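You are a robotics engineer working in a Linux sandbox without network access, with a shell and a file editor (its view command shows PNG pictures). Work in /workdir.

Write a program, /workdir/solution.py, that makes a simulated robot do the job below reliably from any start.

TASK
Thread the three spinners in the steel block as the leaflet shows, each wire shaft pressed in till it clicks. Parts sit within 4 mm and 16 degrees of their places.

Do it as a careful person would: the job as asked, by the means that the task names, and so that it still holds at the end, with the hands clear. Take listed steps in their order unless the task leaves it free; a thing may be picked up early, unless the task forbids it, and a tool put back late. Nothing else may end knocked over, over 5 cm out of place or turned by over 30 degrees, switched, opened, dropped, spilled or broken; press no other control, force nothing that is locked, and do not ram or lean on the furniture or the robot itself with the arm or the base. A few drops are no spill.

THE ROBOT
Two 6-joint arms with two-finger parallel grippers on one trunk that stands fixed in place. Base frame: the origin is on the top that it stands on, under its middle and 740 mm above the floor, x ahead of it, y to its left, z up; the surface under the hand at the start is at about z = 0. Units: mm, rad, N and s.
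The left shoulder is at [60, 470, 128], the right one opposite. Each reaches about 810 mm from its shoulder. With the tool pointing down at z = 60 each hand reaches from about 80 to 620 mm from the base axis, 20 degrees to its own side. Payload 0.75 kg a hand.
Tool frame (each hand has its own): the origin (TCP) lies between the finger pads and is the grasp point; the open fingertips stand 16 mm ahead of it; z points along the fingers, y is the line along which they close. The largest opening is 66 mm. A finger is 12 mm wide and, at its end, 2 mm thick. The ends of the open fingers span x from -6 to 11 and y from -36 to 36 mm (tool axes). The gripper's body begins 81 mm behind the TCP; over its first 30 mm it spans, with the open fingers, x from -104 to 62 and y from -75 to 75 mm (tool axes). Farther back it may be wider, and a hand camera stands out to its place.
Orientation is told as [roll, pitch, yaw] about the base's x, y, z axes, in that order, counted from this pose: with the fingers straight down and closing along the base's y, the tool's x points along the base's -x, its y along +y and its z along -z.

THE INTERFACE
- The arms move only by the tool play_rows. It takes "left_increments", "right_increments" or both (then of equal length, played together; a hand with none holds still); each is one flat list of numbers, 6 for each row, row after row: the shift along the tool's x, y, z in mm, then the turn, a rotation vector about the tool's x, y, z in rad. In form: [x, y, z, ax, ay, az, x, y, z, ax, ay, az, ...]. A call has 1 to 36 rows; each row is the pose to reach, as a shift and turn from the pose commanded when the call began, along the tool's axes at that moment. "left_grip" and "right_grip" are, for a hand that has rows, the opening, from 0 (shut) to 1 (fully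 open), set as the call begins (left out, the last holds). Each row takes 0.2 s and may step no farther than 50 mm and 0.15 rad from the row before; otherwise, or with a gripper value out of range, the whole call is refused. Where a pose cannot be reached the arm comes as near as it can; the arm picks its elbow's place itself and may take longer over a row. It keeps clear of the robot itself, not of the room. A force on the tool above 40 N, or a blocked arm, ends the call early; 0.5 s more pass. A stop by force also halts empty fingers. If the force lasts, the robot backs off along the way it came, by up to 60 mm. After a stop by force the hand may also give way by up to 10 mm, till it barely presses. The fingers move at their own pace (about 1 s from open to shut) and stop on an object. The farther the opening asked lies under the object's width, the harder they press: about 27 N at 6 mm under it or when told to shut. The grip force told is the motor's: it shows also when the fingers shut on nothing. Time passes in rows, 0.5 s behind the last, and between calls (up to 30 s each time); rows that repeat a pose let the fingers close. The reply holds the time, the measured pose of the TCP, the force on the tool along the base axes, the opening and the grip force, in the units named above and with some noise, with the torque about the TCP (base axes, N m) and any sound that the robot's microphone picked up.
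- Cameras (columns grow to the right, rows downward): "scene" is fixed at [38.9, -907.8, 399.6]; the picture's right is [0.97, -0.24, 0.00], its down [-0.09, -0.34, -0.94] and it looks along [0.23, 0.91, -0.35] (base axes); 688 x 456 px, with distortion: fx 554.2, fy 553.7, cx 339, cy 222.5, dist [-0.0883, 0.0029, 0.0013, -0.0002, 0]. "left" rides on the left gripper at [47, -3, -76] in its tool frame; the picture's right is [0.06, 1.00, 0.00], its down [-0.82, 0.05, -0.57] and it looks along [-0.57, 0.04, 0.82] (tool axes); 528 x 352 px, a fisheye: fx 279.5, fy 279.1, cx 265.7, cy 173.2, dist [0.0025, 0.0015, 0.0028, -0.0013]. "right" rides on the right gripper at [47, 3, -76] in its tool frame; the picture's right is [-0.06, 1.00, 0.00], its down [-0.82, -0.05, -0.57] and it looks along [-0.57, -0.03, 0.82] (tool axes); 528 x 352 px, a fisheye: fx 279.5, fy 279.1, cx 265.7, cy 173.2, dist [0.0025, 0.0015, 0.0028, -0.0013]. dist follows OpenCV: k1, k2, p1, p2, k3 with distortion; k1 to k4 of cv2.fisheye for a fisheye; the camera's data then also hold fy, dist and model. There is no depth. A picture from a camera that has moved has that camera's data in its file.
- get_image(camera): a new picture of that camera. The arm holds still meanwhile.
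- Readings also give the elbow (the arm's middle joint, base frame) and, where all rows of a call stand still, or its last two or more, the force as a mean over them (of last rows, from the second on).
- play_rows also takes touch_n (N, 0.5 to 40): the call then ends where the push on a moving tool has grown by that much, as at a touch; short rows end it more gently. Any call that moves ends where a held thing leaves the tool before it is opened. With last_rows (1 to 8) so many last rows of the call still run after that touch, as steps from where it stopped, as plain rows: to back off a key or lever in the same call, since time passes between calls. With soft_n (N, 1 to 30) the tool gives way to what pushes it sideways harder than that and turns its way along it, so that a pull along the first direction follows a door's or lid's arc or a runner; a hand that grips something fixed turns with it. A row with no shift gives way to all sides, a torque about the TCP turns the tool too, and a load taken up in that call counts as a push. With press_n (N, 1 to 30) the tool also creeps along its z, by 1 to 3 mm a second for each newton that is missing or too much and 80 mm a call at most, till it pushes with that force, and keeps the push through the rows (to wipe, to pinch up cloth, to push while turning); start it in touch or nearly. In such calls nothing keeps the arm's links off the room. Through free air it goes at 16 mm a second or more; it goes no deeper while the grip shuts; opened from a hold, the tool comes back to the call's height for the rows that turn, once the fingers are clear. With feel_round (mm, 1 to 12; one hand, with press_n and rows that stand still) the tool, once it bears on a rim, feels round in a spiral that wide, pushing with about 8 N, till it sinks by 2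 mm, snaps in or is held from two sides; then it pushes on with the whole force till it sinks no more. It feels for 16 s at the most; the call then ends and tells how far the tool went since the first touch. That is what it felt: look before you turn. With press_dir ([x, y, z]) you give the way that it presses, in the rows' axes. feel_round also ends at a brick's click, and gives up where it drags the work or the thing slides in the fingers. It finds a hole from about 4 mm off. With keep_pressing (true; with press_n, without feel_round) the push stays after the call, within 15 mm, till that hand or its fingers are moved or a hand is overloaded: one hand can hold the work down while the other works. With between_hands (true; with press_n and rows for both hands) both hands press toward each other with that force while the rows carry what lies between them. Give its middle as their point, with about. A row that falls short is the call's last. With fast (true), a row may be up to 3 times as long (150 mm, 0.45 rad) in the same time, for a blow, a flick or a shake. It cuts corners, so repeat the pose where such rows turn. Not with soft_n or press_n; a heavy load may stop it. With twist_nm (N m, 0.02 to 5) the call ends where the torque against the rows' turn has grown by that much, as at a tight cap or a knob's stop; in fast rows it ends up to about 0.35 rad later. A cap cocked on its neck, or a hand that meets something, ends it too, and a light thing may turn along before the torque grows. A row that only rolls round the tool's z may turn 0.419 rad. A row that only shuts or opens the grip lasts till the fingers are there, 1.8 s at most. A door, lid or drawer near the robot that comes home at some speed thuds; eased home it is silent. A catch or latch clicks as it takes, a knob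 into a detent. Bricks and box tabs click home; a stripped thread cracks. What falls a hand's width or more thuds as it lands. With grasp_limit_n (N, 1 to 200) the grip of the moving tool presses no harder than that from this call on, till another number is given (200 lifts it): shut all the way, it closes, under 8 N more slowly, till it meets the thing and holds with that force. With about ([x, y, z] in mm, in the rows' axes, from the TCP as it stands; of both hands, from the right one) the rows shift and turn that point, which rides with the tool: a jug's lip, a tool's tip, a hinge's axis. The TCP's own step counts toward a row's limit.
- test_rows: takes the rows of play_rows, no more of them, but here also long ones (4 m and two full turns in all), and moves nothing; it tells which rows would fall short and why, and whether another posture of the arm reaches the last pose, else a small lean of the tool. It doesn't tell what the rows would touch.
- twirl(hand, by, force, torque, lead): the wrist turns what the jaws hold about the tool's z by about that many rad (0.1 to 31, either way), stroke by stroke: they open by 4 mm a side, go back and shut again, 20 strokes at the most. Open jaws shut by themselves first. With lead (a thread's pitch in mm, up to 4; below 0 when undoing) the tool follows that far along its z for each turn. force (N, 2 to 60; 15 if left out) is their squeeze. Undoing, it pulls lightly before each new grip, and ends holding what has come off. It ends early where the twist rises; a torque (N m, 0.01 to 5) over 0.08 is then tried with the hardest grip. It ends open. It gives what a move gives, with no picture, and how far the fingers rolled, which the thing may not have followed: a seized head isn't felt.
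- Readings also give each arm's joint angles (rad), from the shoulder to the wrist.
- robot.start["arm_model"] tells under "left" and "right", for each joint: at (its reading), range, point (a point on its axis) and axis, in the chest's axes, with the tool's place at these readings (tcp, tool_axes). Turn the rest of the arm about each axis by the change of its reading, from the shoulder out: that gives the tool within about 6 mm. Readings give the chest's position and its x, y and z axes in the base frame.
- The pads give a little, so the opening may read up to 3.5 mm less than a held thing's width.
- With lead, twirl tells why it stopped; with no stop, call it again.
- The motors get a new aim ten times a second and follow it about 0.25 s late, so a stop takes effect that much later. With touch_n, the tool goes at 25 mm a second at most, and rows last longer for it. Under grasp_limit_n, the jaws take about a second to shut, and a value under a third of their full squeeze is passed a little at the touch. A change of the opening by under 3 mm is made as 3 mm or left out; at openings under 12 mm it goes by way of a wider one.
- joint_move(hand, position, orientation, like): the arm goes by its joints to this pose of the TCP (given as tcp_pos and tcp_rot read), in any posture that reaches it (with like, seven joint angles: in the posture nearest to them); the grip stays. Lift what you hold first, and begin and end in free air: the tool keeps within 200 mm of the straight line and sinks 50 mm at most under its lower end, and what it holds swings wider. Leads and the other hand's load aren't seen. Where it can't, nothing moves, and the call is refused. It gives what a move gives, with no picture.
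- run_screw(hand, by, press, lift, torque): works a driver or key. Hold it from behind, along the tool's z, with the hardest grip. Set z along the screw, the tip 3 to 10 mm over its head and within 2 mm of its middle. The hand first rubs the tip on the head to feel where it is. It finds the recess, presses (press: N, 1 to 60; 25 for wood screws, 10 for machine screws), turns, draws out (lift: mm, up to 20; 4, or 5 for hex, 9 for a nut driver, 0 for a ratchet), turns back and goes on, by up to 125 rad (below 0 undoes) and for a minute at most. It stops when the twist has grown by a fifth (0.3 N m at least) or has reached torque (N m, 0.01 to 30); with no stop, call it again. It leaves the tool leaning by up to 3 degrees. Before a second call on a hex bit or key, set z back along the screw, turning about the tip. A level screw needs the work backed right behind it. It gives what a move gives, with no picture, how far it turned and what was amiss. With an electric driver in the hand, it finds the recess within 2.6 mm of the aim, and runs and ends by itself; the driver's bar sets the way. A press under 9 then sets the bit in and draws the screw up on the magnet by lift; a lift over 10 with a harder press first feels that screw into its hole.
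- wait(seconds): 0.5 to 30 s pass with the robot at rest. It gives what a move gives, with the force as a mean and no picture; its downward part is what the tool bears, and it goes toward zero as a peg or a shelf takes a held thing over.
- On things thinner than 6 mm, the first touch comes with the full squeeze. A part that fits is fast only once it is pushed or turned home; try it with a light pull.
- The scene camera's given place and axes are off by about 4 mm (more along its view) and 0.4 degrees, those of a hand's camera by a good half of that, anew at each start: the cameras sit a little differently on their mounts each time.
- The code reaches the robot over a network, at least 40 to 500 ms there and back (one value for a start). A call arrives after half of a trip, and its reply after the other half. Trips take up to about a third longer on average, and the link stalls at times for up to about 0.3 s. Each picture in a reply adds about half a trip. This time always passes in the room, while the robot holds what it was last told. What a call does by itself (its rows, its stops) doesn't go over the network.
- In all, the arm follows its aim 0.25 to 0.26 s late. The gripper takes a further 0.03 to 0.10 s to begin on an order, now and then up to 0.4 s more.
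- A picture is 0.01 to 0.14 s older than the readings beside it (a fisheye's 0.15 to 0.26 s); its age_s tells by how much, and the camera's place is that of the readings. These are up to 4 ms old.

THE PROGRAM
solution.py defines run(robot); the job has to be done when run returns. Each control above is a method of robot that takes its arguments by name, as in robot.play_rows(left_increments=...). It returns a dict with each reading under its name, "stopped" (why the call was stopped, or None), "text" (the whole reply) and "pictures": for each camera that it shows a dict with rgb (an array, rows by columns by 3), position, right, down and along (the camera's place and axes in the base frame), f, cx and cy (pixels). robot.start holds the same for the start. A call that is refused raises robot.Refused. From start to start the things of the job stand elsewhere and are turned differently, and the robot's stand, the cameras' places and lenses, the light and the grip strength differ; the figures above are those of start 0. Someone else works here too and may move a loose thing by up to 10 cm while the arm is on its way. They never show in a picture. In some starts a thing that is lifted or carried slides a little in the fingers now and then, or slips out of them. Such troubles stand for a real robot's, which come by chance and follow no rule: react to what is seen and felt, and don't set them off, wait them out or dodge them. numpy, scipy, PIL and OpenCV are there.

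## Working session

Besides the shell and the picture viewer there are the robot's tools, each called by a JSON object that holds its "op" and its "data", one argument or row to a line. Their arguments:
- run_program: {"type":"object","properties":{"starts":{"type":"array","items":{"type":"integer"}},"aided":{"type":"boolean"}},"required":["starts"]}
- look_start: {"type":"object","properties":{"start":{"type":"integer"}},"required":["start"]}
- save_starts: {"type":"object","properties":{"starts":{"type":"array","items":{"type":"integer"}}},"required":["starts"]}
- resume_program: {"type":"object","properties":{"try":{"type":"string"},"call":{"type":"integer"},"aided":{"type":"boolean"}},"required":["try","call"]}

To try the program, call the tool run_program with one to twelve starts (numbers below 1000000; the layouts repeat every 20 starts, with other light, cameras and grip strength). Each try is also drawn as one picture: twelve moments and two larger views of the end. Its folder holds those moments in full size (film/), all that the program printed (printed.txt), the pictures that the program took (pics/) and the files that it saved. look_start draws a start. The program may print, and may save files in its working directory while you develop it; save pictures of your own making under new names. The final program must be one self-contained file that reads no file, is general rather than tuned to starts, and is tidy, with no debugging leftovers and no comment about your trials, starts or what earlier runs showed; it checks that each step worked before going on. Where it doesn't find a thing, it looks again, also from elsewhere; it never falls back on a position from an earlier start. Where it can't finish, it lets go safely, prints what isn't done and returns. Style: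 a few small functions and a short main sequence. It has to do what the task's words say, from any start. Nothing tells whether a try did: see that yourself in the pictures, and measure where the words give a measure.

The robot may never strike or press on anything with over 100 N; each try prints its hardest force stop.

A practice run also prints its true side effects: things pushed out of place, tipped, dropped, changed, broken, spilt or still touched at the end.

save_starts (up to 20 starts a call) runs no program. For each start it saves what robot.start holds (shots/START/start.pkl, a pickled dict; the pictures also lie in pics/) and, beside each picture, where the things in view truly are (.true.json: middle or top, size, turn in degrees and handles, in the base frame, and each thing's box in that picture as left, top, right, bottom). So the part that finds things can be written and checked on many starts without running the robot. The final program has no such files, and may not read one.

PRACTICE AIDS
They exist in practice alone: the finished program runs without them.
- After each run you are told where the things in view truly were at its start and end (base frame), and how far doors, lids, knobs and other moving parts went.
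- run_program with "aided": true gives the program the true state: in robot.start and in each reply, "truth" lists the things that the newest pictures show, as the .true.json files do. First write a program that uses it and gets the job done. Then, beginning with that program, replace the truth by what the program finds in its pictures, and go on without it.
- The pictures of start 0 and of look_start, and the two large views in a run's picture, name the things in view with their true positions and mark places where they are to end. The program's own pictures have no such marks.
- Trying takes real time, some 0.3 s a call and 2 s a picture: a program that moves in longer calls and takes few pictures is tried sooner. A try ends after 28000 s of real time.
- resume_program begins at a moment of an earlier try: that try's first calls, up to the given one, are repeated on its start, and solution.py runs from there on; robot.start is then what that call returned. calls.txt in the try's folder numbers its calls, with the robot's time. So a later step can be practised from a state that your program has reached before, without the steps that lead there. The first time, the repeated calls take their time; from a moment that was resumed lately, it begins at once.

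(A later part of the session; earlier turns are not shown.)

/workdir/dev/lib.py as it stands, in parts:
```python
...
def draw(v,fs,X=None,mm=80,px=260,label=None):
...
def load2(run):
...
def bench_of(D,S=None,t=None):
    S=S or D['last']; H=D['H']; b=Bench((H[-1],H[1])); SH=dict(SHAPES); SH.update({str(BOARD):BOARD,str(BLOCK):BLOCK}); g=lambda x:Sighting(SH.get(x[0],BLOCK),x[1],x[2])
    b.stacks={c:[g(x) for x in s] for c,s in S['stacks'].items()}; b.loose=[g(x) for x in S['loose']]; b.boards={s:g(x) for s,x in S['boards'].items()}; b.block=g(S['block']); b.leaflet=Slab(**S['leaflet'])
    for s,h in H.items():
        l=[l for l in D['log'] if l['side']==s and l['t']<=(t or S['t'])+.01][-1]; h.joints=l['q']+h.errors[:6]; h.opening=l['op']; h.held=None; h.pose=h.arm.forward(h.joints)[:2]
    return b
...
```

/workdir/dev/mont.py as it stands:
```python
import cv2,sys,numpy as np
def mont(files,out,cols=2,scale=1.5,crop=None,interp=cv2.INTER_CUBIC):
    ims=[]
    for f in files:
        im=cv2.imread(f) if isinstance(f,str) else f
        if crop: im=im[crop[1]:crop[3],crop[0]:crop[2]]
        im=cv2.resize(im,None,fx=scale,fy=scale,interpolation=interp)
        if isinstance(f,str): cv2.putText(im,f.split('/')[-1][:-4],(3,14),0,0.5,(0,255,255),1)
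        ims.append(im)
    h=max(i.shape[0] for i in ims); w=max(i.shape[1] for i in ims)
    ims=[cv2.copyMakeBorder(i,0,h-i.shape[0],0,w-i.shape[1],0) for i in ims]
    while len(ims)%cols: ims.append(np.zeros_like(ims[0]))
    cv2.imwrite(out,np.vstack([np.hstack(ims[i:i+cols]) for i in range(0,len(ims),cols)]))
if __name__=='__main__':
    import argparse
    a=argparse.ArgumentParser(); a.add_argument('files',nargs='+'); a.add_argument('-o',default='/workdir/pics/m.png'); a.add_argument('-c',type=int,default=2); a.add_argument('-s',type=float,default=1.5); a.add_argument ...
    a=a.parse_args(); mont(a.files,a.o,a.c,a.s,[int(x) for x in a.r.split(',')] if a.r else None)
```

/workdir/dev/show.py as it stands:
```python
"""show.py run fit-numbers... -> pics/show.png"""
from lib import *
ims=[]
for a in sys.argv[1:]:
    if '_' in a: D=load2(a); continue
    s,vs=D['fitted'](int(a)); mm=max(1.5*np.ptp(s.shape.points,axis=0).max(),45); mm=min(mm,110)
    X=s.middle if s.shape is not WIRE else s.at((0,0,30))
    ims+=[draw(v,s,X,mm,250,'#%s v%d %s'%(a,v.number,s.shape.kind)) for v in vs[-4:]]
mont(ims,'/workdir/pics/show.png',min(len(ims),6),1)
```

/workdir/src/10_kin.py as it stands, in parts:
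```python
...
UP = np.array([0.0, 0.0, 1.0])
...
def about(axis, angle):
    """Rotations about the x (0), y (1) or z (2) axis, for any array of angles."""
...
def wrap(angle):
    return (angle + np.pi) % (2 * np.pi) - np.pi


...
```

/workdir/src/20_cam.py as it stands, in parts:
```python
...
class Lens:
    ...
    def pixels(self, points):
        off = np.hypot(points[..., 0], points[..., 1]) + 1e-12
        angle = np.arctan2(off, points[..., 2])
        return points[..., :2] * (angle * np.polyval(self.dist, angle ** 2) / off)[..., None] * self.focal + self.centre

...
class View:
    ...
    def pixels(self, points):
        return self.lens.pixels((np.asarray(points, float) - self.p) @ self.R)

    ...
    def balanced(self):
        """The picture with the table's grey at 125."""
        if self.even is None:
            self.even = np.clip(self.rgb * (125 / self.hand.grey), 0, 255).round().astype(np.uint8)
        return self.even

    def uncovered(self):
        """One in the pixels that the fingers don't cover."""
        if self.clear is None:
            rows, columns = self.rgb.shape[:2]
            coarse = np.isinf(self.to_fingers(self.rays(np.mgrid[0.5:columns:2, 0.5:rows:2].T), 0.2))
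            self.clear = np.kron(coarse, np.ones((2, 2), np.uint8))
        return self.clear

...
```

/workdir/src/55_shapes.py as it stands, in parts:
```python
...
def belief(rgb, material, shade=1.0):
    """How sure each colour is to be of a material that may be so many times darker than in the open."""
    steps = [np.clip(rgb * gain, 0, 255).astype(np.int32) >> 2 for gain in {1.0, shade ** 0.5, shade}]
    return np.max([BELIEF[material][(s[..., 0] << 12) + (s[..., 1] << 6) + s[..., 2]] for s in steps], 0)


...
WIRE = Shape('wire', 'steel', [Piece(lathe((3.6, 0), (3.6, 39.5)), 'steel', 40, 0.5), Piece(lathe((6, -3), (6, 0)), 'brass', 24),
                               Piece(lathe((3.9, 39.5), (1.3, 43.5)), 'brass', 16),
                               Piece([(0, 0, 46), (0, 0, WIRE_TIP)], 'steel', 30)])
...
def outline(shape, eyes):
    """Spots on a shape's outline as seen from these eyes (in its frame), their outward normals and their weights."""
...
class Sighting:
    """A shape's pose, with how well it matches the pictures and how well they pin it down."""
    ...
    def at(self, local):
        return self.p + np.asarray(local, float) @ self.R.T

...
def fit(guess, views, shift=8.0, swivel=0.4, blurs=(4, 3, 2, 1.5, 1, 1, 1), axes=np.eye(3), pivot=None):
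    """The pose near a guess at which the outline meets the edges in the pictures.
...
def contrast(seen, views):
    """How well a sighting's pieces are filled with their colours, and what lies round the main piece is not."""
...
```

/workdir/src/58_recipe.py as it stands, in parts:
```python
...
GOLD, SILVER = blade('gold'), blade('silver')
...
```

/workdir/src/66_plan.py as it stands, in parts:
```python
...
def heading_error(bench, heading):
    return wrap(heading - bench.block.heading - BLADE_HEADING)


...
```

View /workdir/pics/show.png

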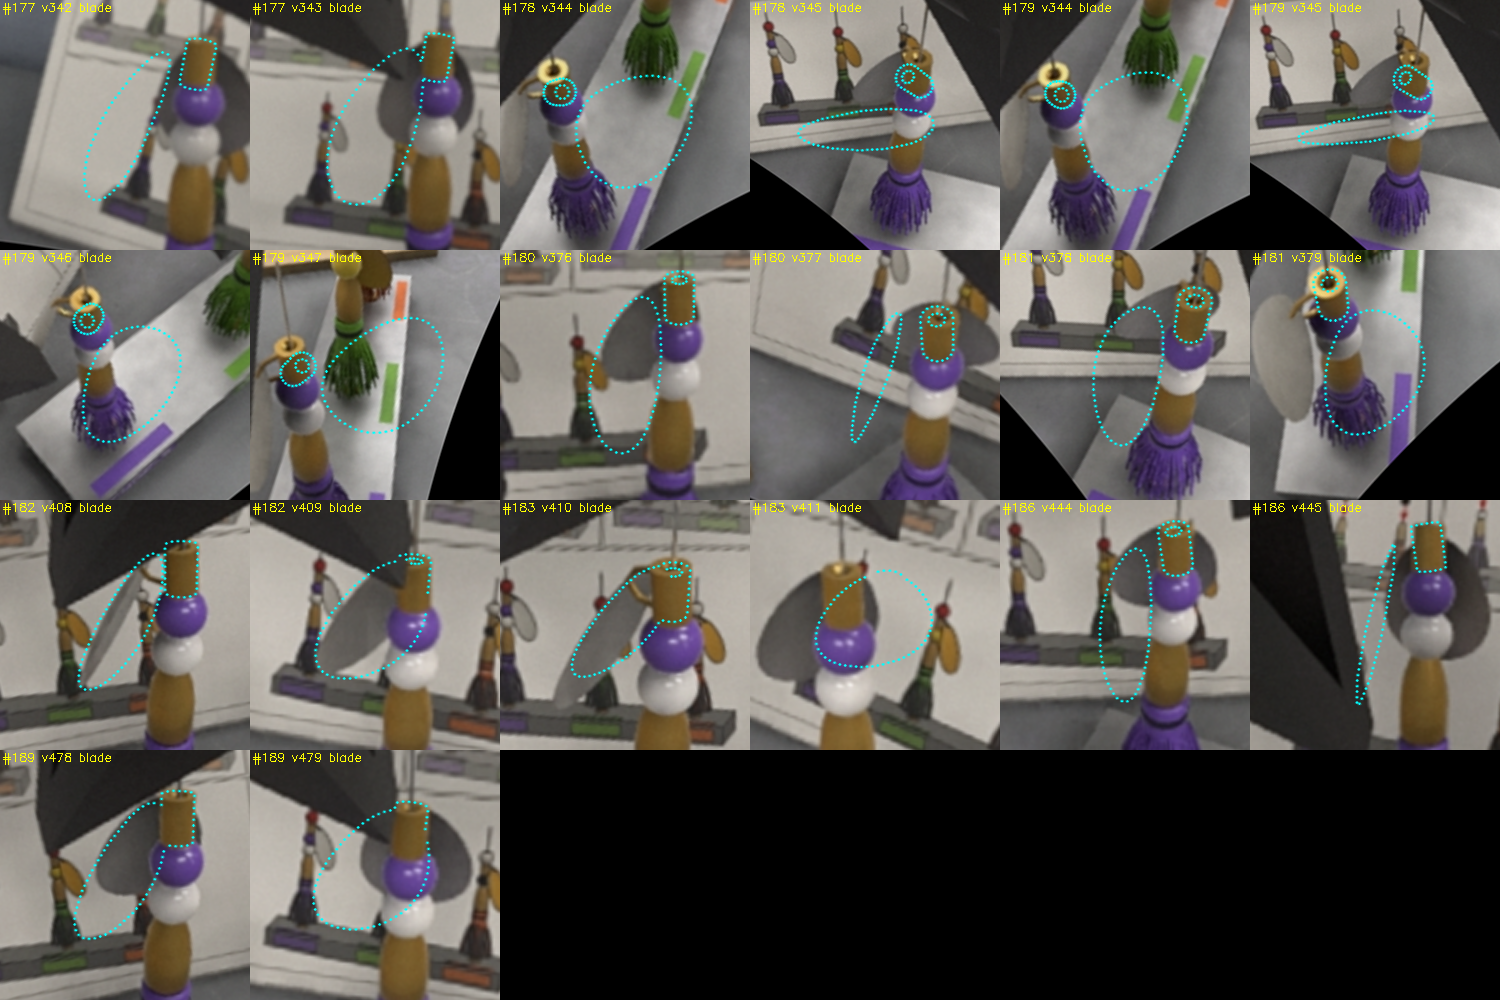

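```bash
cd /workdir/dev; export OPENBLAS_NUM_THREADS=1; cat > t53.py <<'E'
from lib import *
ims=[]; SET=[]
for run in sorted(glob.glob('/workdir/runs/03[12]_start*')):
    run=os.path.basename(run); D=load2(run); F=D['fits']
    for k,f in enumerate(F):
        if f['shape']=='blade silver' and f['views']: SET.append((run,k,f['word'].split()[0],round(f['score'],2)))
print(SET)
last=None
for run,k,w,sc in SET:
    if run=='032_start18' or w=='held' : continue
    if run!=last: D=load2(run); last=run
    s,vs=D['fitted'](k)
    ims+=[draw(v,s,s.at((5,0,-5)),80,160,'%s #%d %s'%(run[-2:],k,w[:2])) for v in vs[-2:]]
mont(ims,'/workdir/pics/show.png',10,1)
E
python3 t53.py
```

```text
[('031_start9', 139, 'sharpen', np.float64(0.22)), ('031_start9', 141, 'held', np.float64(0.18)), ('031_start9', 142, 'held', np.float64(0.05)), ('031_start9', 144, 'held', np.float64(0.03)), ('031_start9', 145, 'held', np.float64(0.04)), ('031_start9', 147, 'held', np.float64(0.05)), ('031_start9', 148, 'on', np.float64(0.17)), ('031_start9', 149, 'sharpen', np.float64(0.06)), ('031_start9', 150, 'on', np.float64(0.15)), ('031_start9', 151, 'sharpen', np.float64(0.05)), ('031_start9', 152, 'on', np.float64(0.17)), ('031_start9', 153, 'sharpen', np.float64(0.04)), ('031_start9', 154, 'on', np.float64(0.15)), ('031_start9', 155, 'sharpen', np.float64(0.05)), ('031_start9', 156, 'on', np.float64(0.16)), ('031_start9', 157, 'sharpen', np.float64(0.06)), ('032_start1', 145, 'sharpen', np.float64(0.38)), ('032_start1', 147, 'held', np.float64(0.15)), ('032_start1', 148, 'held', np.float64(0.11)), ('032_start1', 150, 'held', np.float64(0.1)), ('032_start1', 151, 'on', np.float64(0.28)), ('032_start1', 152, 'on', np.float64(0.16)), ('032_start1', 153, 'sharpen', np.float64(0.06)), ('032_start1', 154,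 'sharpen', np.float64(0.03)), ('032_start1', 155, 'on', np.float64(0.18)), ('032_start1', 156, 'sharpen', np.float64(0.39)), ('032_start1', 158, 'held', np.float64(0.32)), ('032_start1', 159, 'held', np.float64(0.26)), ('032_start1', 161, 'on', np.float64(0.26)), ('032_start1', 169, 'on', np.float64(0.2)), ('032_start13', 178, 'sharpen', np.float64(0.37)), ('032_start13', 180, 'held', np.float64(0.26)), ('032_start13', 181, 'held', np.float64(0.13)), ('032_start13', 183, 'held', np.float64(0.12)), ('032_start13', 184, 'on', np.float64(0.18)), ('032_start13', 191, 'on', np.float64(0.17)), ('032_start14', 132, 'sharpen', np.float64(0.15)), ('032_start14', 134, 'held', np.float64(0.11)), ('032_start14', 135, 'held', np.float64(0.09)), ('032_start14', 137, 'on', np.float64(0.2)), ('032_start14', 138, 'sharpen', np.float64(0.3)), ('032_start14', 140, 'on', np.float64(0.1)), ('032_start14', 141, 'sharpen', np.float64(0.05)), ('032_start14', 142, 'on', np.float64(0.1)), ('032_start14', 143, 'sharpen', np.float64(0.1)), ('032_start14', 145, 'on', np.float64(0.1)), ('032_start14', 221, 'on', np.float64(0.08)), ('032_start14', 222, 'sharpen', np.float64(0.08)), ('032_start14', 223, 'sharpen', np.float64(0.03)), ('032_start17', 156, 'sharpen', np.float64(0.16)), ('032_start17', 158, 'held', np.float64(0.17)), ('032_start17', 159, 'held', np.float64(0.13)), ('032_start17', 161, 'held', np.float64(0.13)), ('032_start17', 162, 'held', np.float64(0.12)), ('032_start17', 163, 'held', np.float64(0.12)), ('032_start17', 164, 'held', np.float64(0.12)), ('032_start17', 166, 'held', np.float64(0.12)), ('032_start17', 167, 'held', np.float64(0.08)), ('032_start17', 168, 'held', np.float64(0.11)), ('032_start17', 169, 'held', np.float64(0.12)), ('032_start17', 171, 'held', np.float64(0.1)), ('032_start17',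 172, 'held', np.float64(0.11)), ('032_start17', 173, 'held', np.float64(0.08)), ('032_start17', 174, 'held', np.float64(0.11)), ('032_start17', 175, 'held', np.float64(0.12)), ('032_start17', 177, 'held', np.float64(0.1)), ('032_start17', 178, 'held', np.float64(0.1)), ('032_start17', 179, 'held', np.float64(0.12)), ('032_start17', 180, 'held', np.float64(0.09)), ('032_start17', 181, 'held', np.float64(0.12)), ('032_start17', 182, 'on', np.float64(0.0)), ('032_start17', 183, 'on', np.float64(0.02)), ('032_start17', 184, 'sharpen', np.float64(0.16)), ('032_start17', 186, 'held', np.float64(0.13)), ('032_start17', 187, 'held', np.float64(0.17)), ('032_start17', 189, 'held', np.float64(0.13)), ('032_start17', 190, 'held', np.float64(0.14)), ('032_start17', 191, 'held', np.float64(0.13)), ('032_start17', 192, 'held', np.float64(0.18)), ('032_start17', 194, 'held', np.float64(0.13)), ('032_start17', 195, 'held', np.float64(0.13)), ('032_start17', 196, 'held', np.float64(0.14)), ('032_start17', 197, 'held', np.float64(0.17)), ('032_start17', 199, 'held', np.float64(0.14)), ('032_start17', 200, 'held', np.float64(0.13)), ('032_start17', 201, 'held', np.float64(0.13)), ('032_start17', 202, 'held', np.float64(0.14)), ('032_start17', 203, 'held', np.float64(0.17)), ('032_start17', 205, 'held', np.float64(0.14)), ('032_start17', 206, 'held', np.float64(0.12)), ('032_start17', 207, 'held', np.float64(0.14)), ('032_start17', 208, 'held', np.float64(0.12)), ('032_start17', 209, 'held', np.float64(0.13)), ('032_start17', 210, 'on', np.float64(0.0)), ('032_start17', 211, 'on', np.float64(0.04)), ('032_start17', 212, 'sharpen', np.float64(0.17)), ('032_start17', 214, 'held', np.float64(0.12)), ('032_start17', 215, 'held', np.float64(0.14)), ('032_start17', 217, 'held', np.float64(0.13)),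 ('032_start17', 218, 'held', np.float64(0.14)), ('032_start17', 219, 'held', np.float64(0.14)), ('032_start17', 220, 'held', np.float64(0.14)), ('032_start17', 222, 'held', np.float64(0.11)), ('032_start17', 223, 'held', np.float64(0.1)), ('032_start17', 224, 'held', np.float64(0.14)), ('032_start17', 225, 'held', np.float64(0.14)), ('032_start17', 227, 'held', np.float64(0.12)), ('032_start17', 228, 'held', np.float64(0.12)), ('032_start17', 229, 'held', np.float64(0.11)), ('032_start17', 230, 'held', np.float64(0.14)), ('032_start17', 231, 'held', np.float64(0.14)), ('032_start17', 233, 'held', np.float64(0.1)), ('032_start17', 234, 'held', np.float64(0.13)), ('032_start17', 235, 'held', np.float64(0.13)), ('032_start17', 236, 'held', np.float64(0.12)), ('032_start17', 237, 'held', np.float64(0.14)), ('032_start17', 238, 'on', np.float64(0.0)), ('032_start17', 239, 'on', np.float64(0.04)), ('032_start17', 240, 'sharpen', np.float64(0.16)), ('032_start17', 242, 'held', np.float64(0.13)), ('032_start17', 243, 'held', np.float64(0.17)), ('032_start17', 245, 'held', np.float64(0.13)), ('032_start17', 246, 'held', np.float64(0.13)), ('032_start17', 247, 'held', np.float64(0.12)), ('032_start17', 248, 'held', np.float64(0.18)), ('032_start17', 250, 'held', np.float64(0.12)), ('032_start17', 251, 'held', np.float64(0.14)), ('032_start17', 252, 'held', np.float64(0.1)), ('032_start17', 253, 'held', np.float64(0.16)), ('032_start17', 255, 'held', np.float64(0.11)), ('032_start17', 256, 'on', np.float64(0.11)), ('032_start17', 263, 'on', np.float64(0.1)), ('032_start18', 160, 'sharpen', np.float64(0.27)), ('032_start18', 162, 'held', np.float64(0.16)), ('032_start18', 163, 'held', np.float64(0.07)), ('032_start18', 165, 'on', np.float64(0.01)), ('032_start18', 166, 'on', np.float64(0.03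)), ('032_start18', 167, 'sharpen', np.float64(0.22)), ('032_start18', 169, 'held', np.float64(0.2)), ('032_start18', 170, 'held', np.float64(0.08)), ('032_start18', 172, 'held', np.float64(0.1)), ('032_start18', 173, 'held', np.float64(0.1)), ('032_start18', 174, 'held', np.float64(0.07)), ('032_start18', 175, 'held', np.float64(0.09)), ('032_start18', 177, 'on', np.float64(0.15)), ('032_start18', 178, 'sharpen', np.float64(0.15)), ('032_start18', 179, 'sharpen', np.float64(0.1)), ('032_start18', 180, 'on', np.float64(0.13)), ('032_start18', 181, 'sharpen', np.float64(0.1)), ('032_start18', 182, 'on', np.float64(0.16)), ('032_start18', 183, 'sharpen', np.float64(0.04)), ('032_start18', 184, 'sharpen', np.float64(0.05)), ('032_start18', 185, 'sharpen', np.float64(0.03)), ('032_start18', 186, 'on', np.float64(0.14)), ('032_start18', 187, 'sharpen', np.float64(0.07)), ('032_start18', 188, 'sharpen', np.float64(0.02)), ('032_start18', 189, 'on', np.float64(0.17)), ('032_start18', 190, 'sharpen', np.float64(0.12)), ('032_start18', 191, 'sharpen', np.float64(0.08)), ('032_start18', 192, 'sharpen', np.float64(0.07)), ('032_start6', 151, 'sharpen', np.float64(0.24)), ('032_start6', 153, 'held', np.float64(0.33)), ('032_start6', 154, 'sharpen', np.float64(0.16)), ('032_start6', 156, 'held', np.float64(0.13)), ('032_start6', 157, 'held', np.float64(0.13)), ('032_start6', 159, 'held', np.float64(0.11)), ('032_start6', 160, 'held', np.float64(0.11)), ('032_start6', 161, 'held', np.float64(0.12)), ('032_start6', 162, 'held', np.float64(0.11)), ('032_start6', 164, 'on', np.float64(0.12)), ('032_start6', 253, 'on', np.float64(0.11))]
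```

View /workdir/pics/show.png

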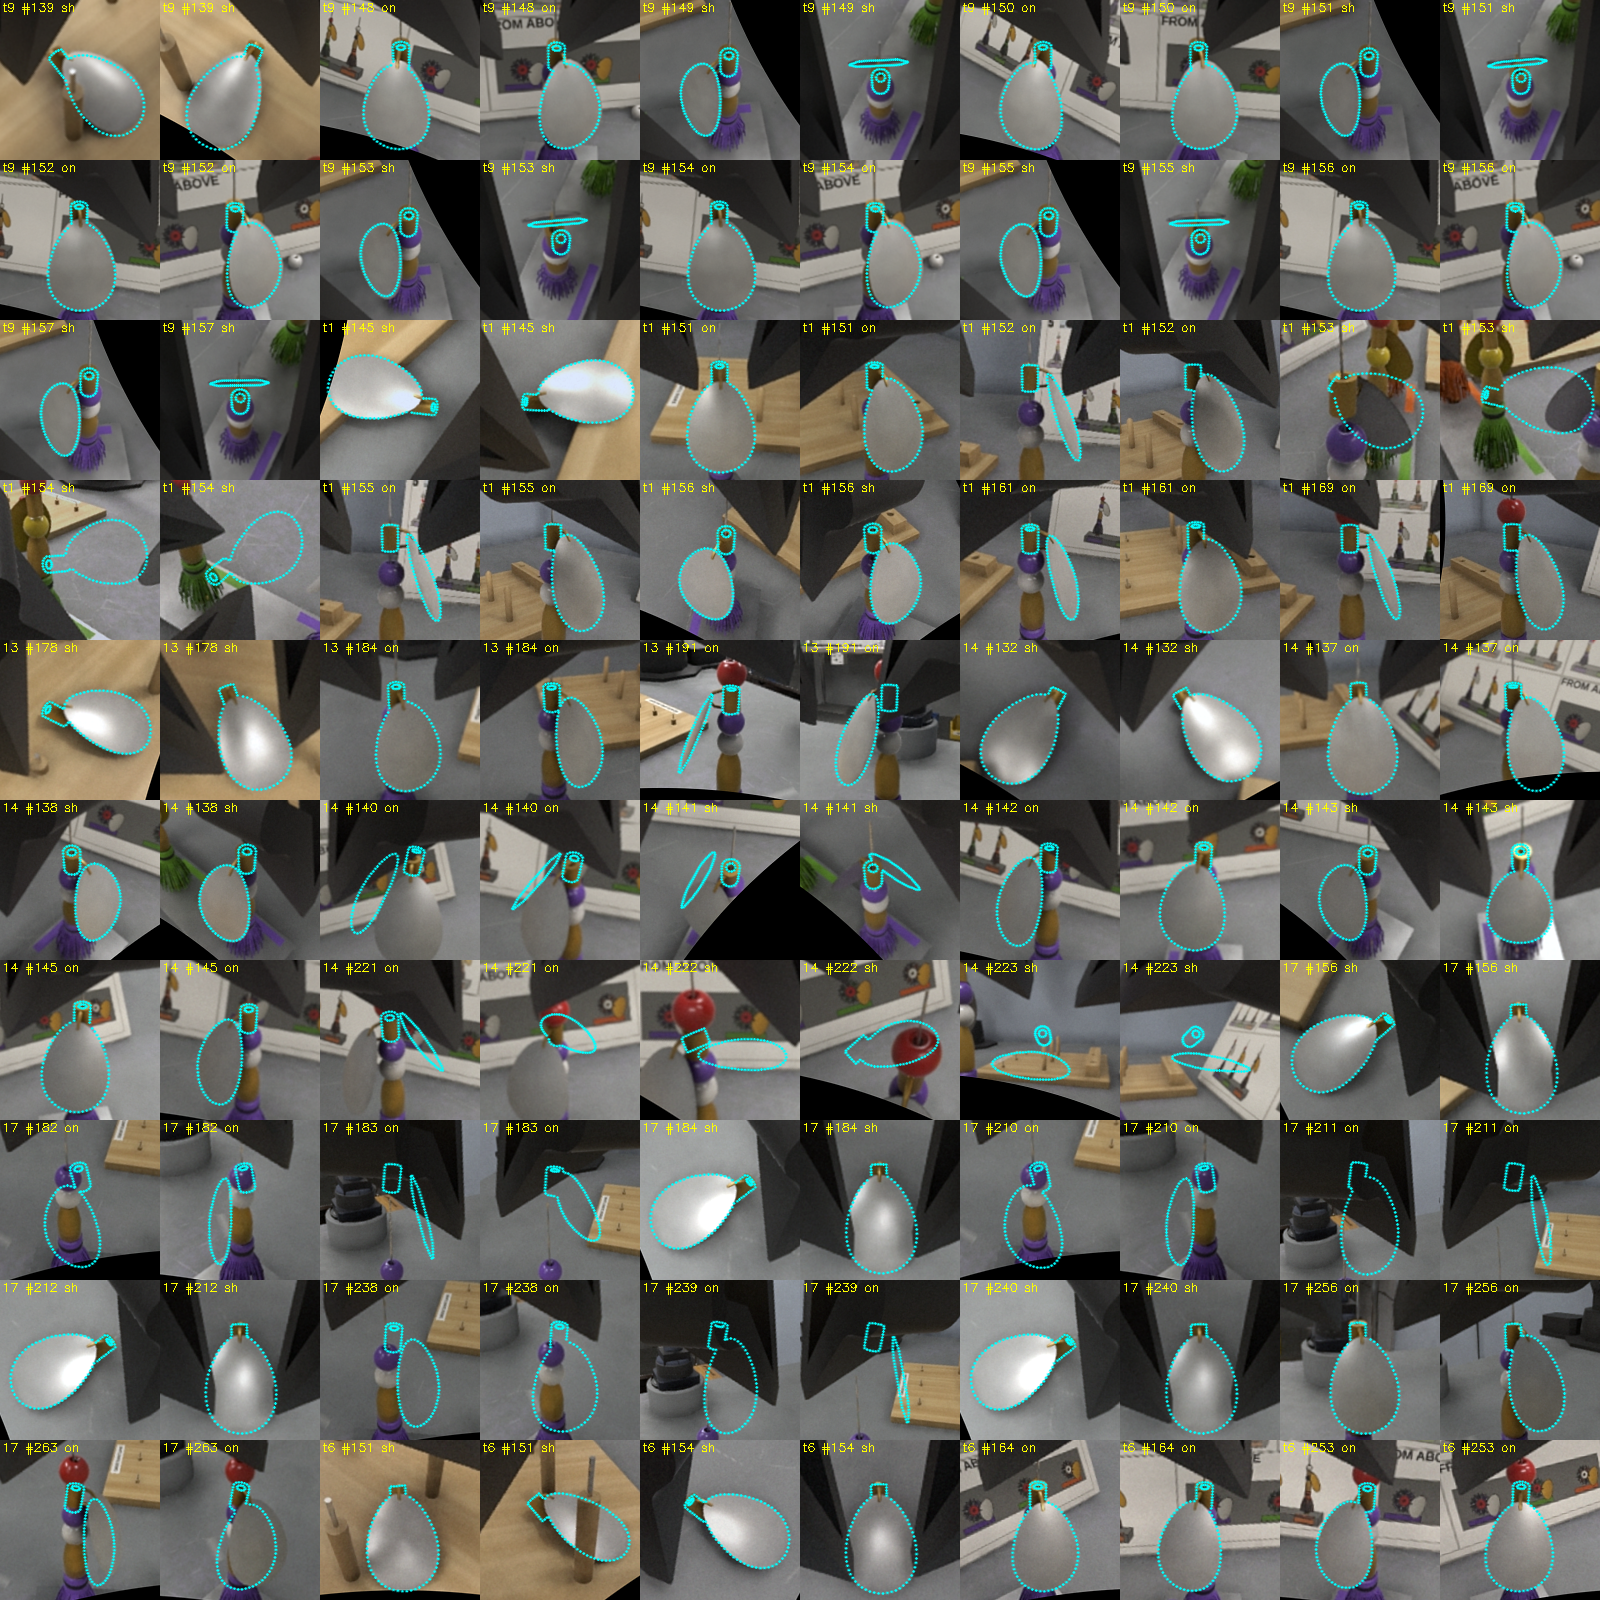

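```bash
cd /workdir/dev; export OPENBLAS_NUM_THREADS=1; cat > t54.py <<'E'
from lib import *
import pickle
SET={}
for run in sorted(glob.glob('/workdir/runs/03[12]_start*')):
    run=os.path.basename(run); D=load2(run); F=D['fits']; b=bench_of(D)
    for k,f in enumerate(F):
        if f['shape'].startswith('blade') and f['word'].startswith('  on') and f['score']>(0.3 if 'gold' in f['shape'] else 0.1):
            R=f['R']; loc=R[2]  # UP in blade frame
            print(run[-7:],k,f['shape'][6:],'%.2f'%f['score'],'pitch %.1f roll %.1f'%(np.degrees(-np.arcsin(loc[0])),np.degrees(np.arcsin(loc[1]))),'z %.1f'%f['p'][2],'h %.0f'%np.degrees(heading_error(b,np.arctan2(R[1,0],R[0,0]))),end=' | ')
E
python3 t54.py | sed 's/start//g' | fold -w 220
```

```text
_3 112 gold 0.41 pitch 4.9 roll -0.1 z 113.0 h 5 | _9 113 gold 0.49 pitch 5.7 roll 0.3 z 113.3 h 42 | _9 116 gold 0.43 pitch 6.9 roll 1.4 z 114.2 h 6 | _9 118 gold 0.56 pitch 6.3 roll -1.7 z 114.7 h 3 | _9 138 gold 0.44 
pitch 5.5 roll 0.1 z 113.5 h 3 | _9 148 silver 0.17 pitch 5.3 roll 0.5 z 126.6 h 50 | _9 150 silver 0.15 pitch 5.5 roll -0.4 z 126.9 h 52 | _9 152 silver 0.17 pitch 5.3 roll 0.7 z 127.0 h 49 | _9 154 silver 0.15 pitch 5.
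4 roll 0.7 z 127.3 h 49 | _9 156 silver 0.16 pitch 5.0 roll 0.4 z 126.8 h 49 | _1 116 gold 0.54 pitch -1.1 roll 0.7 z 114.6 h -1 | _1 122 gold 0.48 pitch 0.7 roll 0.6 z 114.5 h -38 | _1 125 gold 0.46 pitch 0.2 roll 0.0 z
 114.8 h 1 | _1 151 silver 0.28 pitch 0.8 roll 0.3 z 133.5 h -2 | _1 152 silver 0.16 pitch -0.0 roll -0.3 z 134.4 h -3 | _1 155 silver 0.18 pitch -0.1 roll -0.1 z 134.2 h -4 | _1 161 silver 0.26 pitch 0.4 roll -0.3 z 127
.8 h -2 | _1 169 silver 0.20 pitch -0.2 roll 0.1 z 127.6 h -3 | _1 170 gold 0.41 pitch 0.6 roll 0.5 z 114.5 h 1 | _1 171 gold 0.43 pitch 0.7 roll 0.6 z 115.1 h 3 | 13 108 gold 0.56 pitch 0.6 roll -1.0 z 115.5 h -18 | 13 
111 gold 0.52 pitch 0.4 roll -0.2 z 116.3 h -3 | 13 152 gold 0.58 pitch 0.2 roll -0.4 z 116.1 h -39 | 13 155 gold 0.49 pitch 1.2 roll 0.7 z 115.9 h 1 | 13 184 silver 0.18 pitch 0.1 roll 1.1 z 127.6 h 1 | 13 191 silver 0.
17 pitch -1.5 roll -0.4 z 127.0 h 9 | 13 192 gold 0.57 pitch 1.0 roll 0.9 z 115.8 h -3 | 13 193 gold 0.57 pitch 0.9 roll 0.3 z 116.4 h -6 | 14 119 gold 0.50 pitch 0.9 roll 0.1 z 114.6 h 73 | 14 122 gold 0.42 pitch 0.7 ro
ll 2.3 z 115.5 h -0 | 14 128 gold 0.43 pitch 0.8 roll -0.2 z 113.6 h 54 | 14 131 gold 0.53 pitch 0.9 roll 0.6 z 114.0 h 0 | 14 137 silver 0.20 pitch 0.0 roll 1.5 z 127.3 h 113 | 14 145 silver 0.10 pitch 0.2 roll -1.5 z 1
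27.9 h 1 | 17 118 gold 0.50 pitch 0.5 roll 0.0 z 115.7 h 36 | 17 121 gold 0.42 pitch -0.3 roll -3.4 z 116.0 h 7 | 17 125 gold 0.45 pitch 0.2 roll 2.9 z 116.6 h -0 | 17 132 gold 0.61 pitch -0.1 roll -0.5 z 115.2 h -41 | 1
7 135 gold 0.52 pitch 0.1 roll -0.4 z 114.8 h -5 | 17 256 silver 0.11 pitch 0.0 roll 1.0 z 126.5 h 1 | 17 264 gold 0.47 pitch 0.2 roll -0.8 z 115.3 h -6 | 17 265 gold 0.46 pitch 1.2 roll -0.1 z 116.2 h 1 | 18 133 gold 0.
46 pitch -0.1 roll 0.2 z 114.3 h 1 | 18 140 gold 0.43 pitch 0.8 roll 0.2 z 116.1 h 2 | 18 177 silver 0.15 pitch -7.2 roll -3.5 z 128.5 h -93 | 18 180 silver 0.13 pitch 5.6 roll -3.9 z 129.7 h -116 | 18 182 silver 0.16 pi
tch 8.0 roll 7.9 z 129.8 h 176 | 18 186 silver 0.14 pitch 9.3 roll 2.3 z 128.9 h -115 | 18 189 silver 0.17 pitch 10.3 roll 10.1 z 129.7 h 168 | _2 201 gold 0.53 pitch 0.4 roll -0.6 z 114.7 h -35 | _2 204 gold 0.51 pitch 
0.4 roll -0.2 z 115.0 h -4 | _6 141 gold 0.62 pitch -0.5 roll -0.9 z 115.4 h 3 | _6 147 gold 0.56 pitch 1.7 roll 0.1 z 116.7 h 78 | _6 150 gold 0.53 pitch 0.6 roll 1.4 z 116.6 h 1 | _6 164 silver 0.12 pitch -1.0 roll -0.
8 z 127.5 h 1 | _6 253 silver 0.11 pitch -0.1 roll -2.5 z 127.0 h 1 | _6 254 gold 0.53 pitch 0.8 roll -2.4 z 115.3 h 5 | _6 255 gold 0.52 pitch 0.2 roll -3.5 z 116.6 h -2 | 
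```

```bash
cd /workdir/dev; export OPENBLAS_NUM_THREADS=1; cat > t55.py <<'E'
import lib
from lib import *
CASES=[('031_start9',(148,149,150,151),50),('032_start1',(151,152,153,155,161,169),-3),('032_start13',(184,191),3),('032_start14',(137,138),113),('032_start14',(140,141,142,143),None),('032_start14',(145,221,222),1),('032_start17',(256,263),1),('032_start6',(164,253),1),('032_start18',(177,178,180,181,182,183,186,187,189,190),0)]
DATA=[]
for run,ks,tr in CASES:
    D=load2(run); b=bench_of(D)
    for k in ks:
        s,vs=D['fitted'](k); z=134 if run=='032_start1' and k<160 else 127.3
        below=[t for t in b.stacks['purple'] if t.shape is not SILVER]
        DATA.append((run[-2:],k,tr,b,np.r_[b.stacks['purple'][0].p[:2],z],vs[-2:],below))
def masked(v,things):
    v=copy.copy(v); v.clear=v.uncovered().copy(); v.even=v.balanced()
    for t in things:
        for piece in t.shape.pieces:
            if piece.hull and t.shape is not WIRE: cv2.fillConvexPoly(v.clear,cv2.convexHull(v.pixels(t.at(piece.points)).round().astype(np.int32)),0)
    return v
es0=lib.edge_signs
def es(scale,pen):
    def f(piece,colours,shade):
        if piece.material!='steel' or len(piece.points)==2: return es0(piece,colours,shade)
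        bright=colours[...,4:-4,:].mean(-1)+30; edge=np.linalg.norm(colours[...,5:-3,:]-colours[...,3:-5,:],axis=-1)/bright
        own=belief(colours,'steel',shade); inside=(own[...,:-8]+own[...,2:-6])/2
        return edge**2/(edge**2+scale**2)*(0.12+0.88*np.minimum(inside,1))*pen
    return f
def smooth(seen,views):
    spots,_,_=outline(seen.shape,(np.array([v.p for v in views])-seen.p)@seen.R); main=seen.shape.pieces[0]; m=main.points.mean(0); out=[]
    for v,rim in zip(views,spots[:,:main.spots]):
        w=v.pixels(seen.at(m+np.linspace(0.1,0.85,16)[:,None,None]*(rim-m))).astype(np.float32)
        g=np.log(cv2.remap(v.balanced(),w,None,cv2.INTER_LINEAR).mean(-1)+30); ok=cv2.remap(v.uncovered(),w,None,cv2.INTER_NEAREST).min(0)>0
        out.extend(np.exp(-(abs(np.diff(g,axis=0)).max(0)/0.08)**2)[ok])
    return (np.sum(out)+0.5)/(len(out)+1)
def sweep(b,seat,vs,sm):
    H=np.radians(np.arange(0,360,20)); fits=[]
    for h in H:
        f=fit(Sighting(SILVER,seat,about(2,h-heading_error(b,0.))),vs,(1,1,2),(0.02,0.02,0.2),(6,4,3,2,1.5,1,1),pivot=6*UP); f.score=f.match*contrast(f,vs)*(smooth(f,vs) if sm else 1); f.h=np.degrees(heading_error(b,f.heading)); fits.append(f)
    best=max(fits,key=lambda f:f.score); sec=max([f.score for f in fits if abs(wrap(np.radians(f.h-best.h)))>0.3])
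    return '%4.0f %.2f x%.1f'%(best.h,best.score,best.score/sec)
for r,k,tr,b,seat,vs,below in DATA:
    out=[]; mv=[masked(v,below) for v in vs]
    SILVER.pieces[0].material='silver'; lib.edge_signs=es0; out.append(sweep(b,seat,mv,0))
    SILVER.pieces[0].material='steel'; out.append(sweep(b,seat,mv,0)); out.append(sweep(b,seat,mv,1))
    lib.edge_signs=es(0.08,1); out.append(sweep(b,seat,mv,1)); out.append(sweep(b,seat,vs,1))
    print(r,k,'%4s'%tr,' | '.join(out),flush=True)
E
time python3 t55.py
```

```text
t9 148   50   52 0.18 x1.7 |   52 0.37 x1.4 |   52 0.35 x2.7 |   52 0.66 x3.7 |   51 0.63 x3.7
t9 149   50   52 0.07 x1.0 |   53 0.20 x1.1 |  166 0.17 x1.1 |   53 0.39 x1.8 |   53 0.39 x1.4
t9 150   50   52 0.15 x1.7 |   52 0.27 x1.6 |   52 0.25 x2.7 |   52 0.60 x2.7 |   52 0.59 x3.3
t9 151   50   84 0.07 x1.0 |   53 0.21 x1.1 |  165 0.17 x1.1 |   53 0.38 x1.6 |   54 0.38 x1.3
t1 151   -3   -1 0.20 x3.7 |   -2 0.32 x2.9 |   -2 0.27 x3.3 |   -2 0.46 x2.7 |   -2 0.55 x2.5
t1 152   -3   -4 0.11 x1.1 |   -4 0.24 x1.4 |   -4 0.20 x1.5 |   -4 0.51 x1.5 |   -3 0.56 x1.4
t1 153   -3 -149 0.07 x1.0 |   -0 0.24 x1.2 |   -0 0.15 x1.2 |   -1 0.37 x1.6 |   -1 0.22 x1.2
t1 155   -3  -19 0.13 x1.5 |   -4 0.21 x1.5 |   -4 0.18 x1.5 |   -3 0.51 x1.5 |   -3 0.57 x1.7
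t1 161   -3   -1 0.26 x2.5 |   -1 0.34 x1.5 |   -1 0.30 x1.6 |   -1 0.63 x2.1 |   -2 0.58 x1.9
t1 169   -3   -4 0.17 x1.2 |  -18 0.27 x1.1 |   41 0.19 x1.1 |   -3 0.62 x1.5 |   -3 0.61 x2.8
13 184    3    2 0.14 x1.5 |    2 0.27 x1.4 |    2 0.23 x1.3 |    2 0.45 x1.5 |    1 0.49 x2.0
13 191    3    8 0.15 x1.3 |    9 0.28 x1.1 |    9 0.22 x1.3 |    6 0.49 x1.8 |    7 0.48 x2.2
14 137  113  116 0.18 x2.6 |  116 0.29 x1.5 |  116 0.26 x2.0 |  117 0.53 x1.8 |  114 0.51 x2.0
14 138  113  116 0.23 x2.6 |  115 0.26 x1.3 |  115 0.23 x1.5 |  115 0.62 x1.5 |  115 0.62 x2.1
14 140 None    5 0.07 x1.2 |    4 0.21 x1.3 |    4 0.18 x2.1 |    4 0.49 x2.1 |    6 0.51 x3.0
14 141 None   95 0.03 x2.7 |   95 0.12 x1.6 |   95 0.09 x1.5 |   98 0.19 x1.2 |   93 0.24 x1.1
14 142 None -100 0.08 x1.0 |    8 0.18 x1.3 |    8 0.16 x1.4 |    9 0.46 x1.6 |   10 0.51 x2.1
14 143 None   12 0.05 x1.1 |    7 0.14 x1.3 |    7 0.12 x1.5 |    8 0.35 x1.7 |    9 0.39 x1.8
14 145    1  -91 0.07 x1.1 |   -1 0.21 x1.4 |   -1 0.19 x1.8 |   -1 0.48 x1.6 |    1 0.49 x2.2
14 221    1 -150 0.08 x1.2 |   -3 0.20 x1.3 |   -3 0.18 x1.4 |   -2 0.49 x1.7 |   -2 0.46 x2.2
14 222    1   -3 0.10 x1.6 |    7 0.24 x1.2 |    5 0.18 x1.2 |   -4 0.44 x1.6 |   -3 0.29 x1.8
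17 256    1    3 0.10 x1.5 |    2 0.25 x1.4 |    2 0.21 x1.5 |    3 0.48 x1.6 |    1 0.48 x1.8
17 263    1    2 0.10 x1.5 |    2 0.21 x1.3 |    2 0.19 x1.4 |    3 0.39 x1.5 |    1 0.38 x1.8
t6 164    1  -80 0.09 x1.1 |  -35 0.23 x1.0 |    0 0.18 x1.1 |    0 0.44 x1.7 |    0 0.45 x2.3
t6 253    1  -87 0.11 x1.2 |   -2 0.26 x1.0 |   -2 0.22 x1.4 |   -2 0.47 x1.7 |   -0 0.44 x2.0
18 177    0  -97 0.16 x1.3 | -103 0.29 x1.1 | -103 0.19 x1.1 | -107 0.31 x1.1 | -101 0.31 x1.2
18 178    0  175 0.08 x1.2 |  175 0.24 x1.4 |  175 0.15 x1.0 |  148 0.35 x1.3 |  149 0.37 x1.2
18 180    0 -115 0.10 x1.1 |  -86 0.23 x1.1 |  -19 0.17 x1.5 |  149 0.28 x1.2 |  175 0.23 x1.1
18 181    0  -77 0.13 x1.2 |  151 0.26 x1.1 |  151 0.18 x1.3 |  148 0.44 x2.0 |  149 0.42 x1.8
18 182    0  176 0.13 x1.2 | -171 0.34 x1.2 | -171 0.29 x2.2 | -170 0.66 x3.0 | -169 0.61 x2.5
18 183    0   16 0.10 x1.2 | -171 0.28 x1.1 | -171 0.21 x1.5 | -170 0.47 x1.7 | -171 0.31 x1.1
18 186    0  -62 0.12 x1.2 | -112 0.30 x1.1 |   57 0.15 x1.4 |   47 0.24 x1.1 |   46 0.25 x1.6
18 187    0 -163 0.10 x1.2 | -156 0.27 x1.3 |  130 0.15 x1.1 |  134 0.40 x1.2 |  133 0.37 x1.6
18 189    0  168 0.17 x1.3 |  -99 0.27 x1.1 |  137 0.15 x1.2 |  138 0.44 x2.0 | -168 0.23 x1.2
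18 190    0    9 0.11 x1.0 |  -11 0.28 x1.1 |  138 0.18 x1.1 |  138 0.41 x2.0 |  137 0.22 x1.1
real	0m46.180s
user	0m45.999s
sys	0m0.168s
```

```bash
cd /workdir/dev; export OPENBLAS_NUM_THREADS=1
python3 show.py 032_start19 109 112 115 032_start2 207 210 167; grep -a "lay down\|#109\|#112" -A3 ../runs/032_start19/log.txt | cut -c1-200 | head -14; grep -a "lay down" ../runs/032_start2/log.txt;  grep -a "#207" -B1 -A3 ../runs/032_start2/log.txt | cut -c1-200
```

```text
 1589   lay down [ 430.1 -472.2    4.8] tilt 48
 1733   on station score 0.00 match 0.10 off [-1.8 -4.0  3.0] tilt 3.2 heading -40.6 #107
 1740   on station score 0.00 match 0.06 off [ 3.6  1.9 48.8] tilt 3.0 heading -165.3 #108
 1746  plan right gold blade at [ 288.1 -357.1   19.8] tilt 72 cost 2.3 w8 op21 lean 60 slant 17 pad [ 2.5 10.5]
 1757   sharpen gold blade score 0.01 match 0.18 moved [ 8.0 10.2 16.6] turned 72.0 tilt 137.6 low 6.3 #109
 1757 !!!!! the gold blade is not where it was ['attempt', 'fetch', 'pick_up', 'look_and_plan', 'sharpen']
 1896   on station score 0.00 match 0.08 off [0.6 0.6 2.1] tilt 2.5 heading -34.7 #110
 1901   on station score 0.00 match 0.07 off [ 2.7  0.6 -0.0] tilt 7.8 heading -40.8 #111
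--
 1917   sharpen gold blade score 0.34 match 0.47 moved [-2.4 -0.2  2.1] turned 7.3 tilt 97.1 low 0.5 #112
 1917   replanned right gold blade at [ 435.7 -473.7   22.6] tilt 97 cost 2.6 w8 op21 lean 80 slant 19 pad [ 2.5 10.5]
 1934   shut 0.0 off [ 0.2  0.1 -1.7] [-0.1  0.2 -0.2]
 1938 !!!!! the fingers missed the gold blade ['attempt', 'fetch', 'pick_up', 'close_on']
  768   lay down [466.6 486.6  18.2] tilt 100
 1207   lay down [466.6 486.6  18.2] tilt 100
 2488   lay down [ 430.1 -472.2    4.8] tilt 48
 2936   lay down [ 180.9 -111.3    4.8] tilt 48
 3349  plan right gold blade at [ 436.3 -471.6   22.4] tilt 96 cost 2.1 w8 op21 lean 70 slant 27 pad [ 2.5 10.5]
 3359   sharpen gold blade score 0.36 match 0.49 moved [-0.7 -0.7  0.5] turned 6.0 tilt 95.1 low 0.1 #207
 3359   replanned right gold blade at [ 435.0 -474.5   23.3] tilt 95 cost 2.5 w8 op21 lean 70 slant 25 pad [ 2.5 10.5]
 3370   shut 0.0 off [ 1.1 -0.6 -0.2] [-0.2  0.2 -0.1]
 3374 !!!!! the fingers missed the gold blade ['attempt', 'fetch', 'pick_up', 'close_on']
```

View /workdir/pics/show.png

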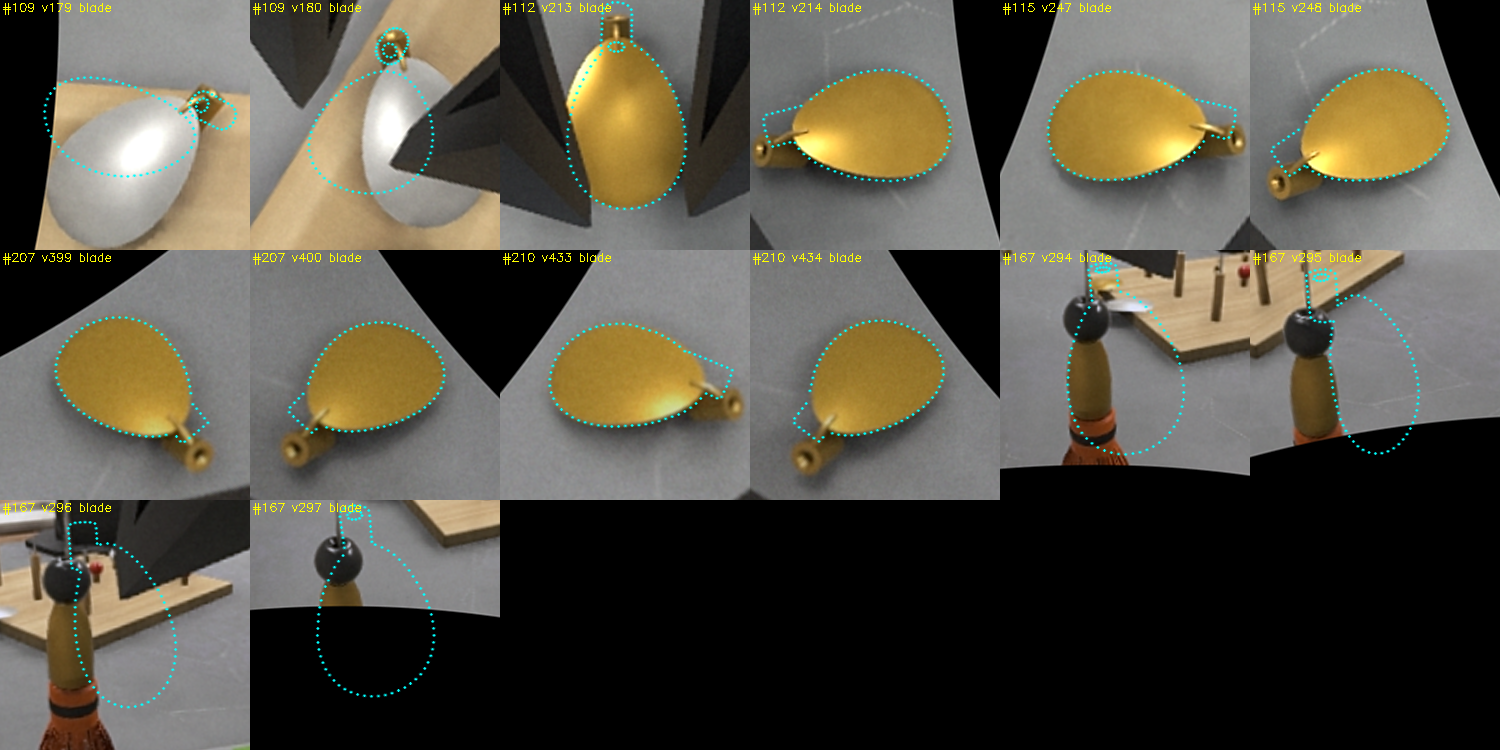

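```bash
cd /workdir/dev; export OPENBLAS_NUM_THREADS=1; cat ent.py | head -30; python3 ent.py 032_start2 900 1500 | cut -c1-210 | head -50; python3 show.py 032_start2 54 55 56 57 82 83 84
```

```text
"""ent.py run t0 t1: one line per entry attempt"""
import sys,re
run,t0,t1=sys.argv[1],float(sys.argv[2]),float(sys.argv[3]); out=None; tm=''
for l in open(f'/workdir/runs/{run}/log.txt'):
    w=l.split(); b=[' '.join(x.split()) for x in re.findall(r'\[(.*?)\]',l)]
    if len(w)<2 or not w[0].isdigit() or not t0<=int(w[0])<=t1: continue
    if w[1]=='target': tm='T%s[%s]%s'%(w[3][2],' '.join(b[0].split()[:2]),w[-1])
    elif w[1]=='hover': out='%4s %-18s h[%s]'%(w[0],tm,b[0]); tm=''
    elif w[1]=='depth': out+=' [%s]'%b[0]
    elif w[1]=='apart': out+=' W[%s]'%b[0]
    elif w[1] in('held','seated') and out: print(out,w[-1] if w[1]=='held' else 'IN'); out=None
 983 T2[0.2 3.1]#56     h[0.3 -0.3 2.6] [0.2 0.2 3.6] [1.1 0.0 6.1] #57
 994                    h[-0.0 -0.0 3.9] [0.7 0.2 4.3] #58
1004                    h[0.5 0.2 2.4] [0.7 0.1 2.1] [0.8 -0.1 5.5] #59
1026 T2[-0.3 -1.7]#61   h[0.1 0.5 2.3] [0.2 0.4 3.3] [0.8 -0.8 6.4] #62
1037                    h[0.4 0.1 6.3] [1.8 0.6 4.1] #63
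1050                    h[0.2 -0.6 2.7] [1.0 0.1 1.4] [1.1 -0.2 4.6] #64
1073 T2[0.1 0.4]#66     h[-0.3 0.6 2.2] [-0.0 0.4 3.9] [0.1 0.1 7.2] #67
1084                    h[-0.2 -0.5 3.7] [0.5 -0.5 4.4] #68
1103                    h[1.9 0.9 4.1] [2.5 0.8 4.1] #69
1119                    h[-0.1 0.4 2.0] [0.6 0.5 0.9] [0.6 -0.4 4.3] #70
1141 T2[-0.1 -0.2]#72   h[0.4 0.2 2.9] [0.7 -0.4 2.9] [0.6 -0.5 6.2] #73
1159                    h[0.4 -0.0 3.9] [1.1 -0.3 4.1] #74
1168                    h[0.6 -0.0 2.3] [0.3 0.7 2.4] [0.4 -0.1 5.7] #75
1183                    h[0.1 0.0 5.5] [1.3 0.4 4.1] #76
1196                    h[-0.2 -0.5 1.3] [-0.2 -0.8 2.3] [-0.0 -0.6 5.6] #77
1421 T2[0.0 0.2]#84     h[0.4 -0.4 2.7] [0.2 0.6 0.4] [0.2 0.5 0.1] [-0.1 0.1 0.4] W[5.0 -0.8] #85
1440                    h[0.2 0.1 2.7] [0.3 -0.3 -0.7] [0.1 -0.4 0.1] [0.2 -0.2 0.7] W[5.1 -0.8] #86
1468                    h[0.1 0.9 4.4] [0.3 0.8 1.1] [-0.5 -0.1 0.9] [-0.6 -0.7 4.2] #87
```

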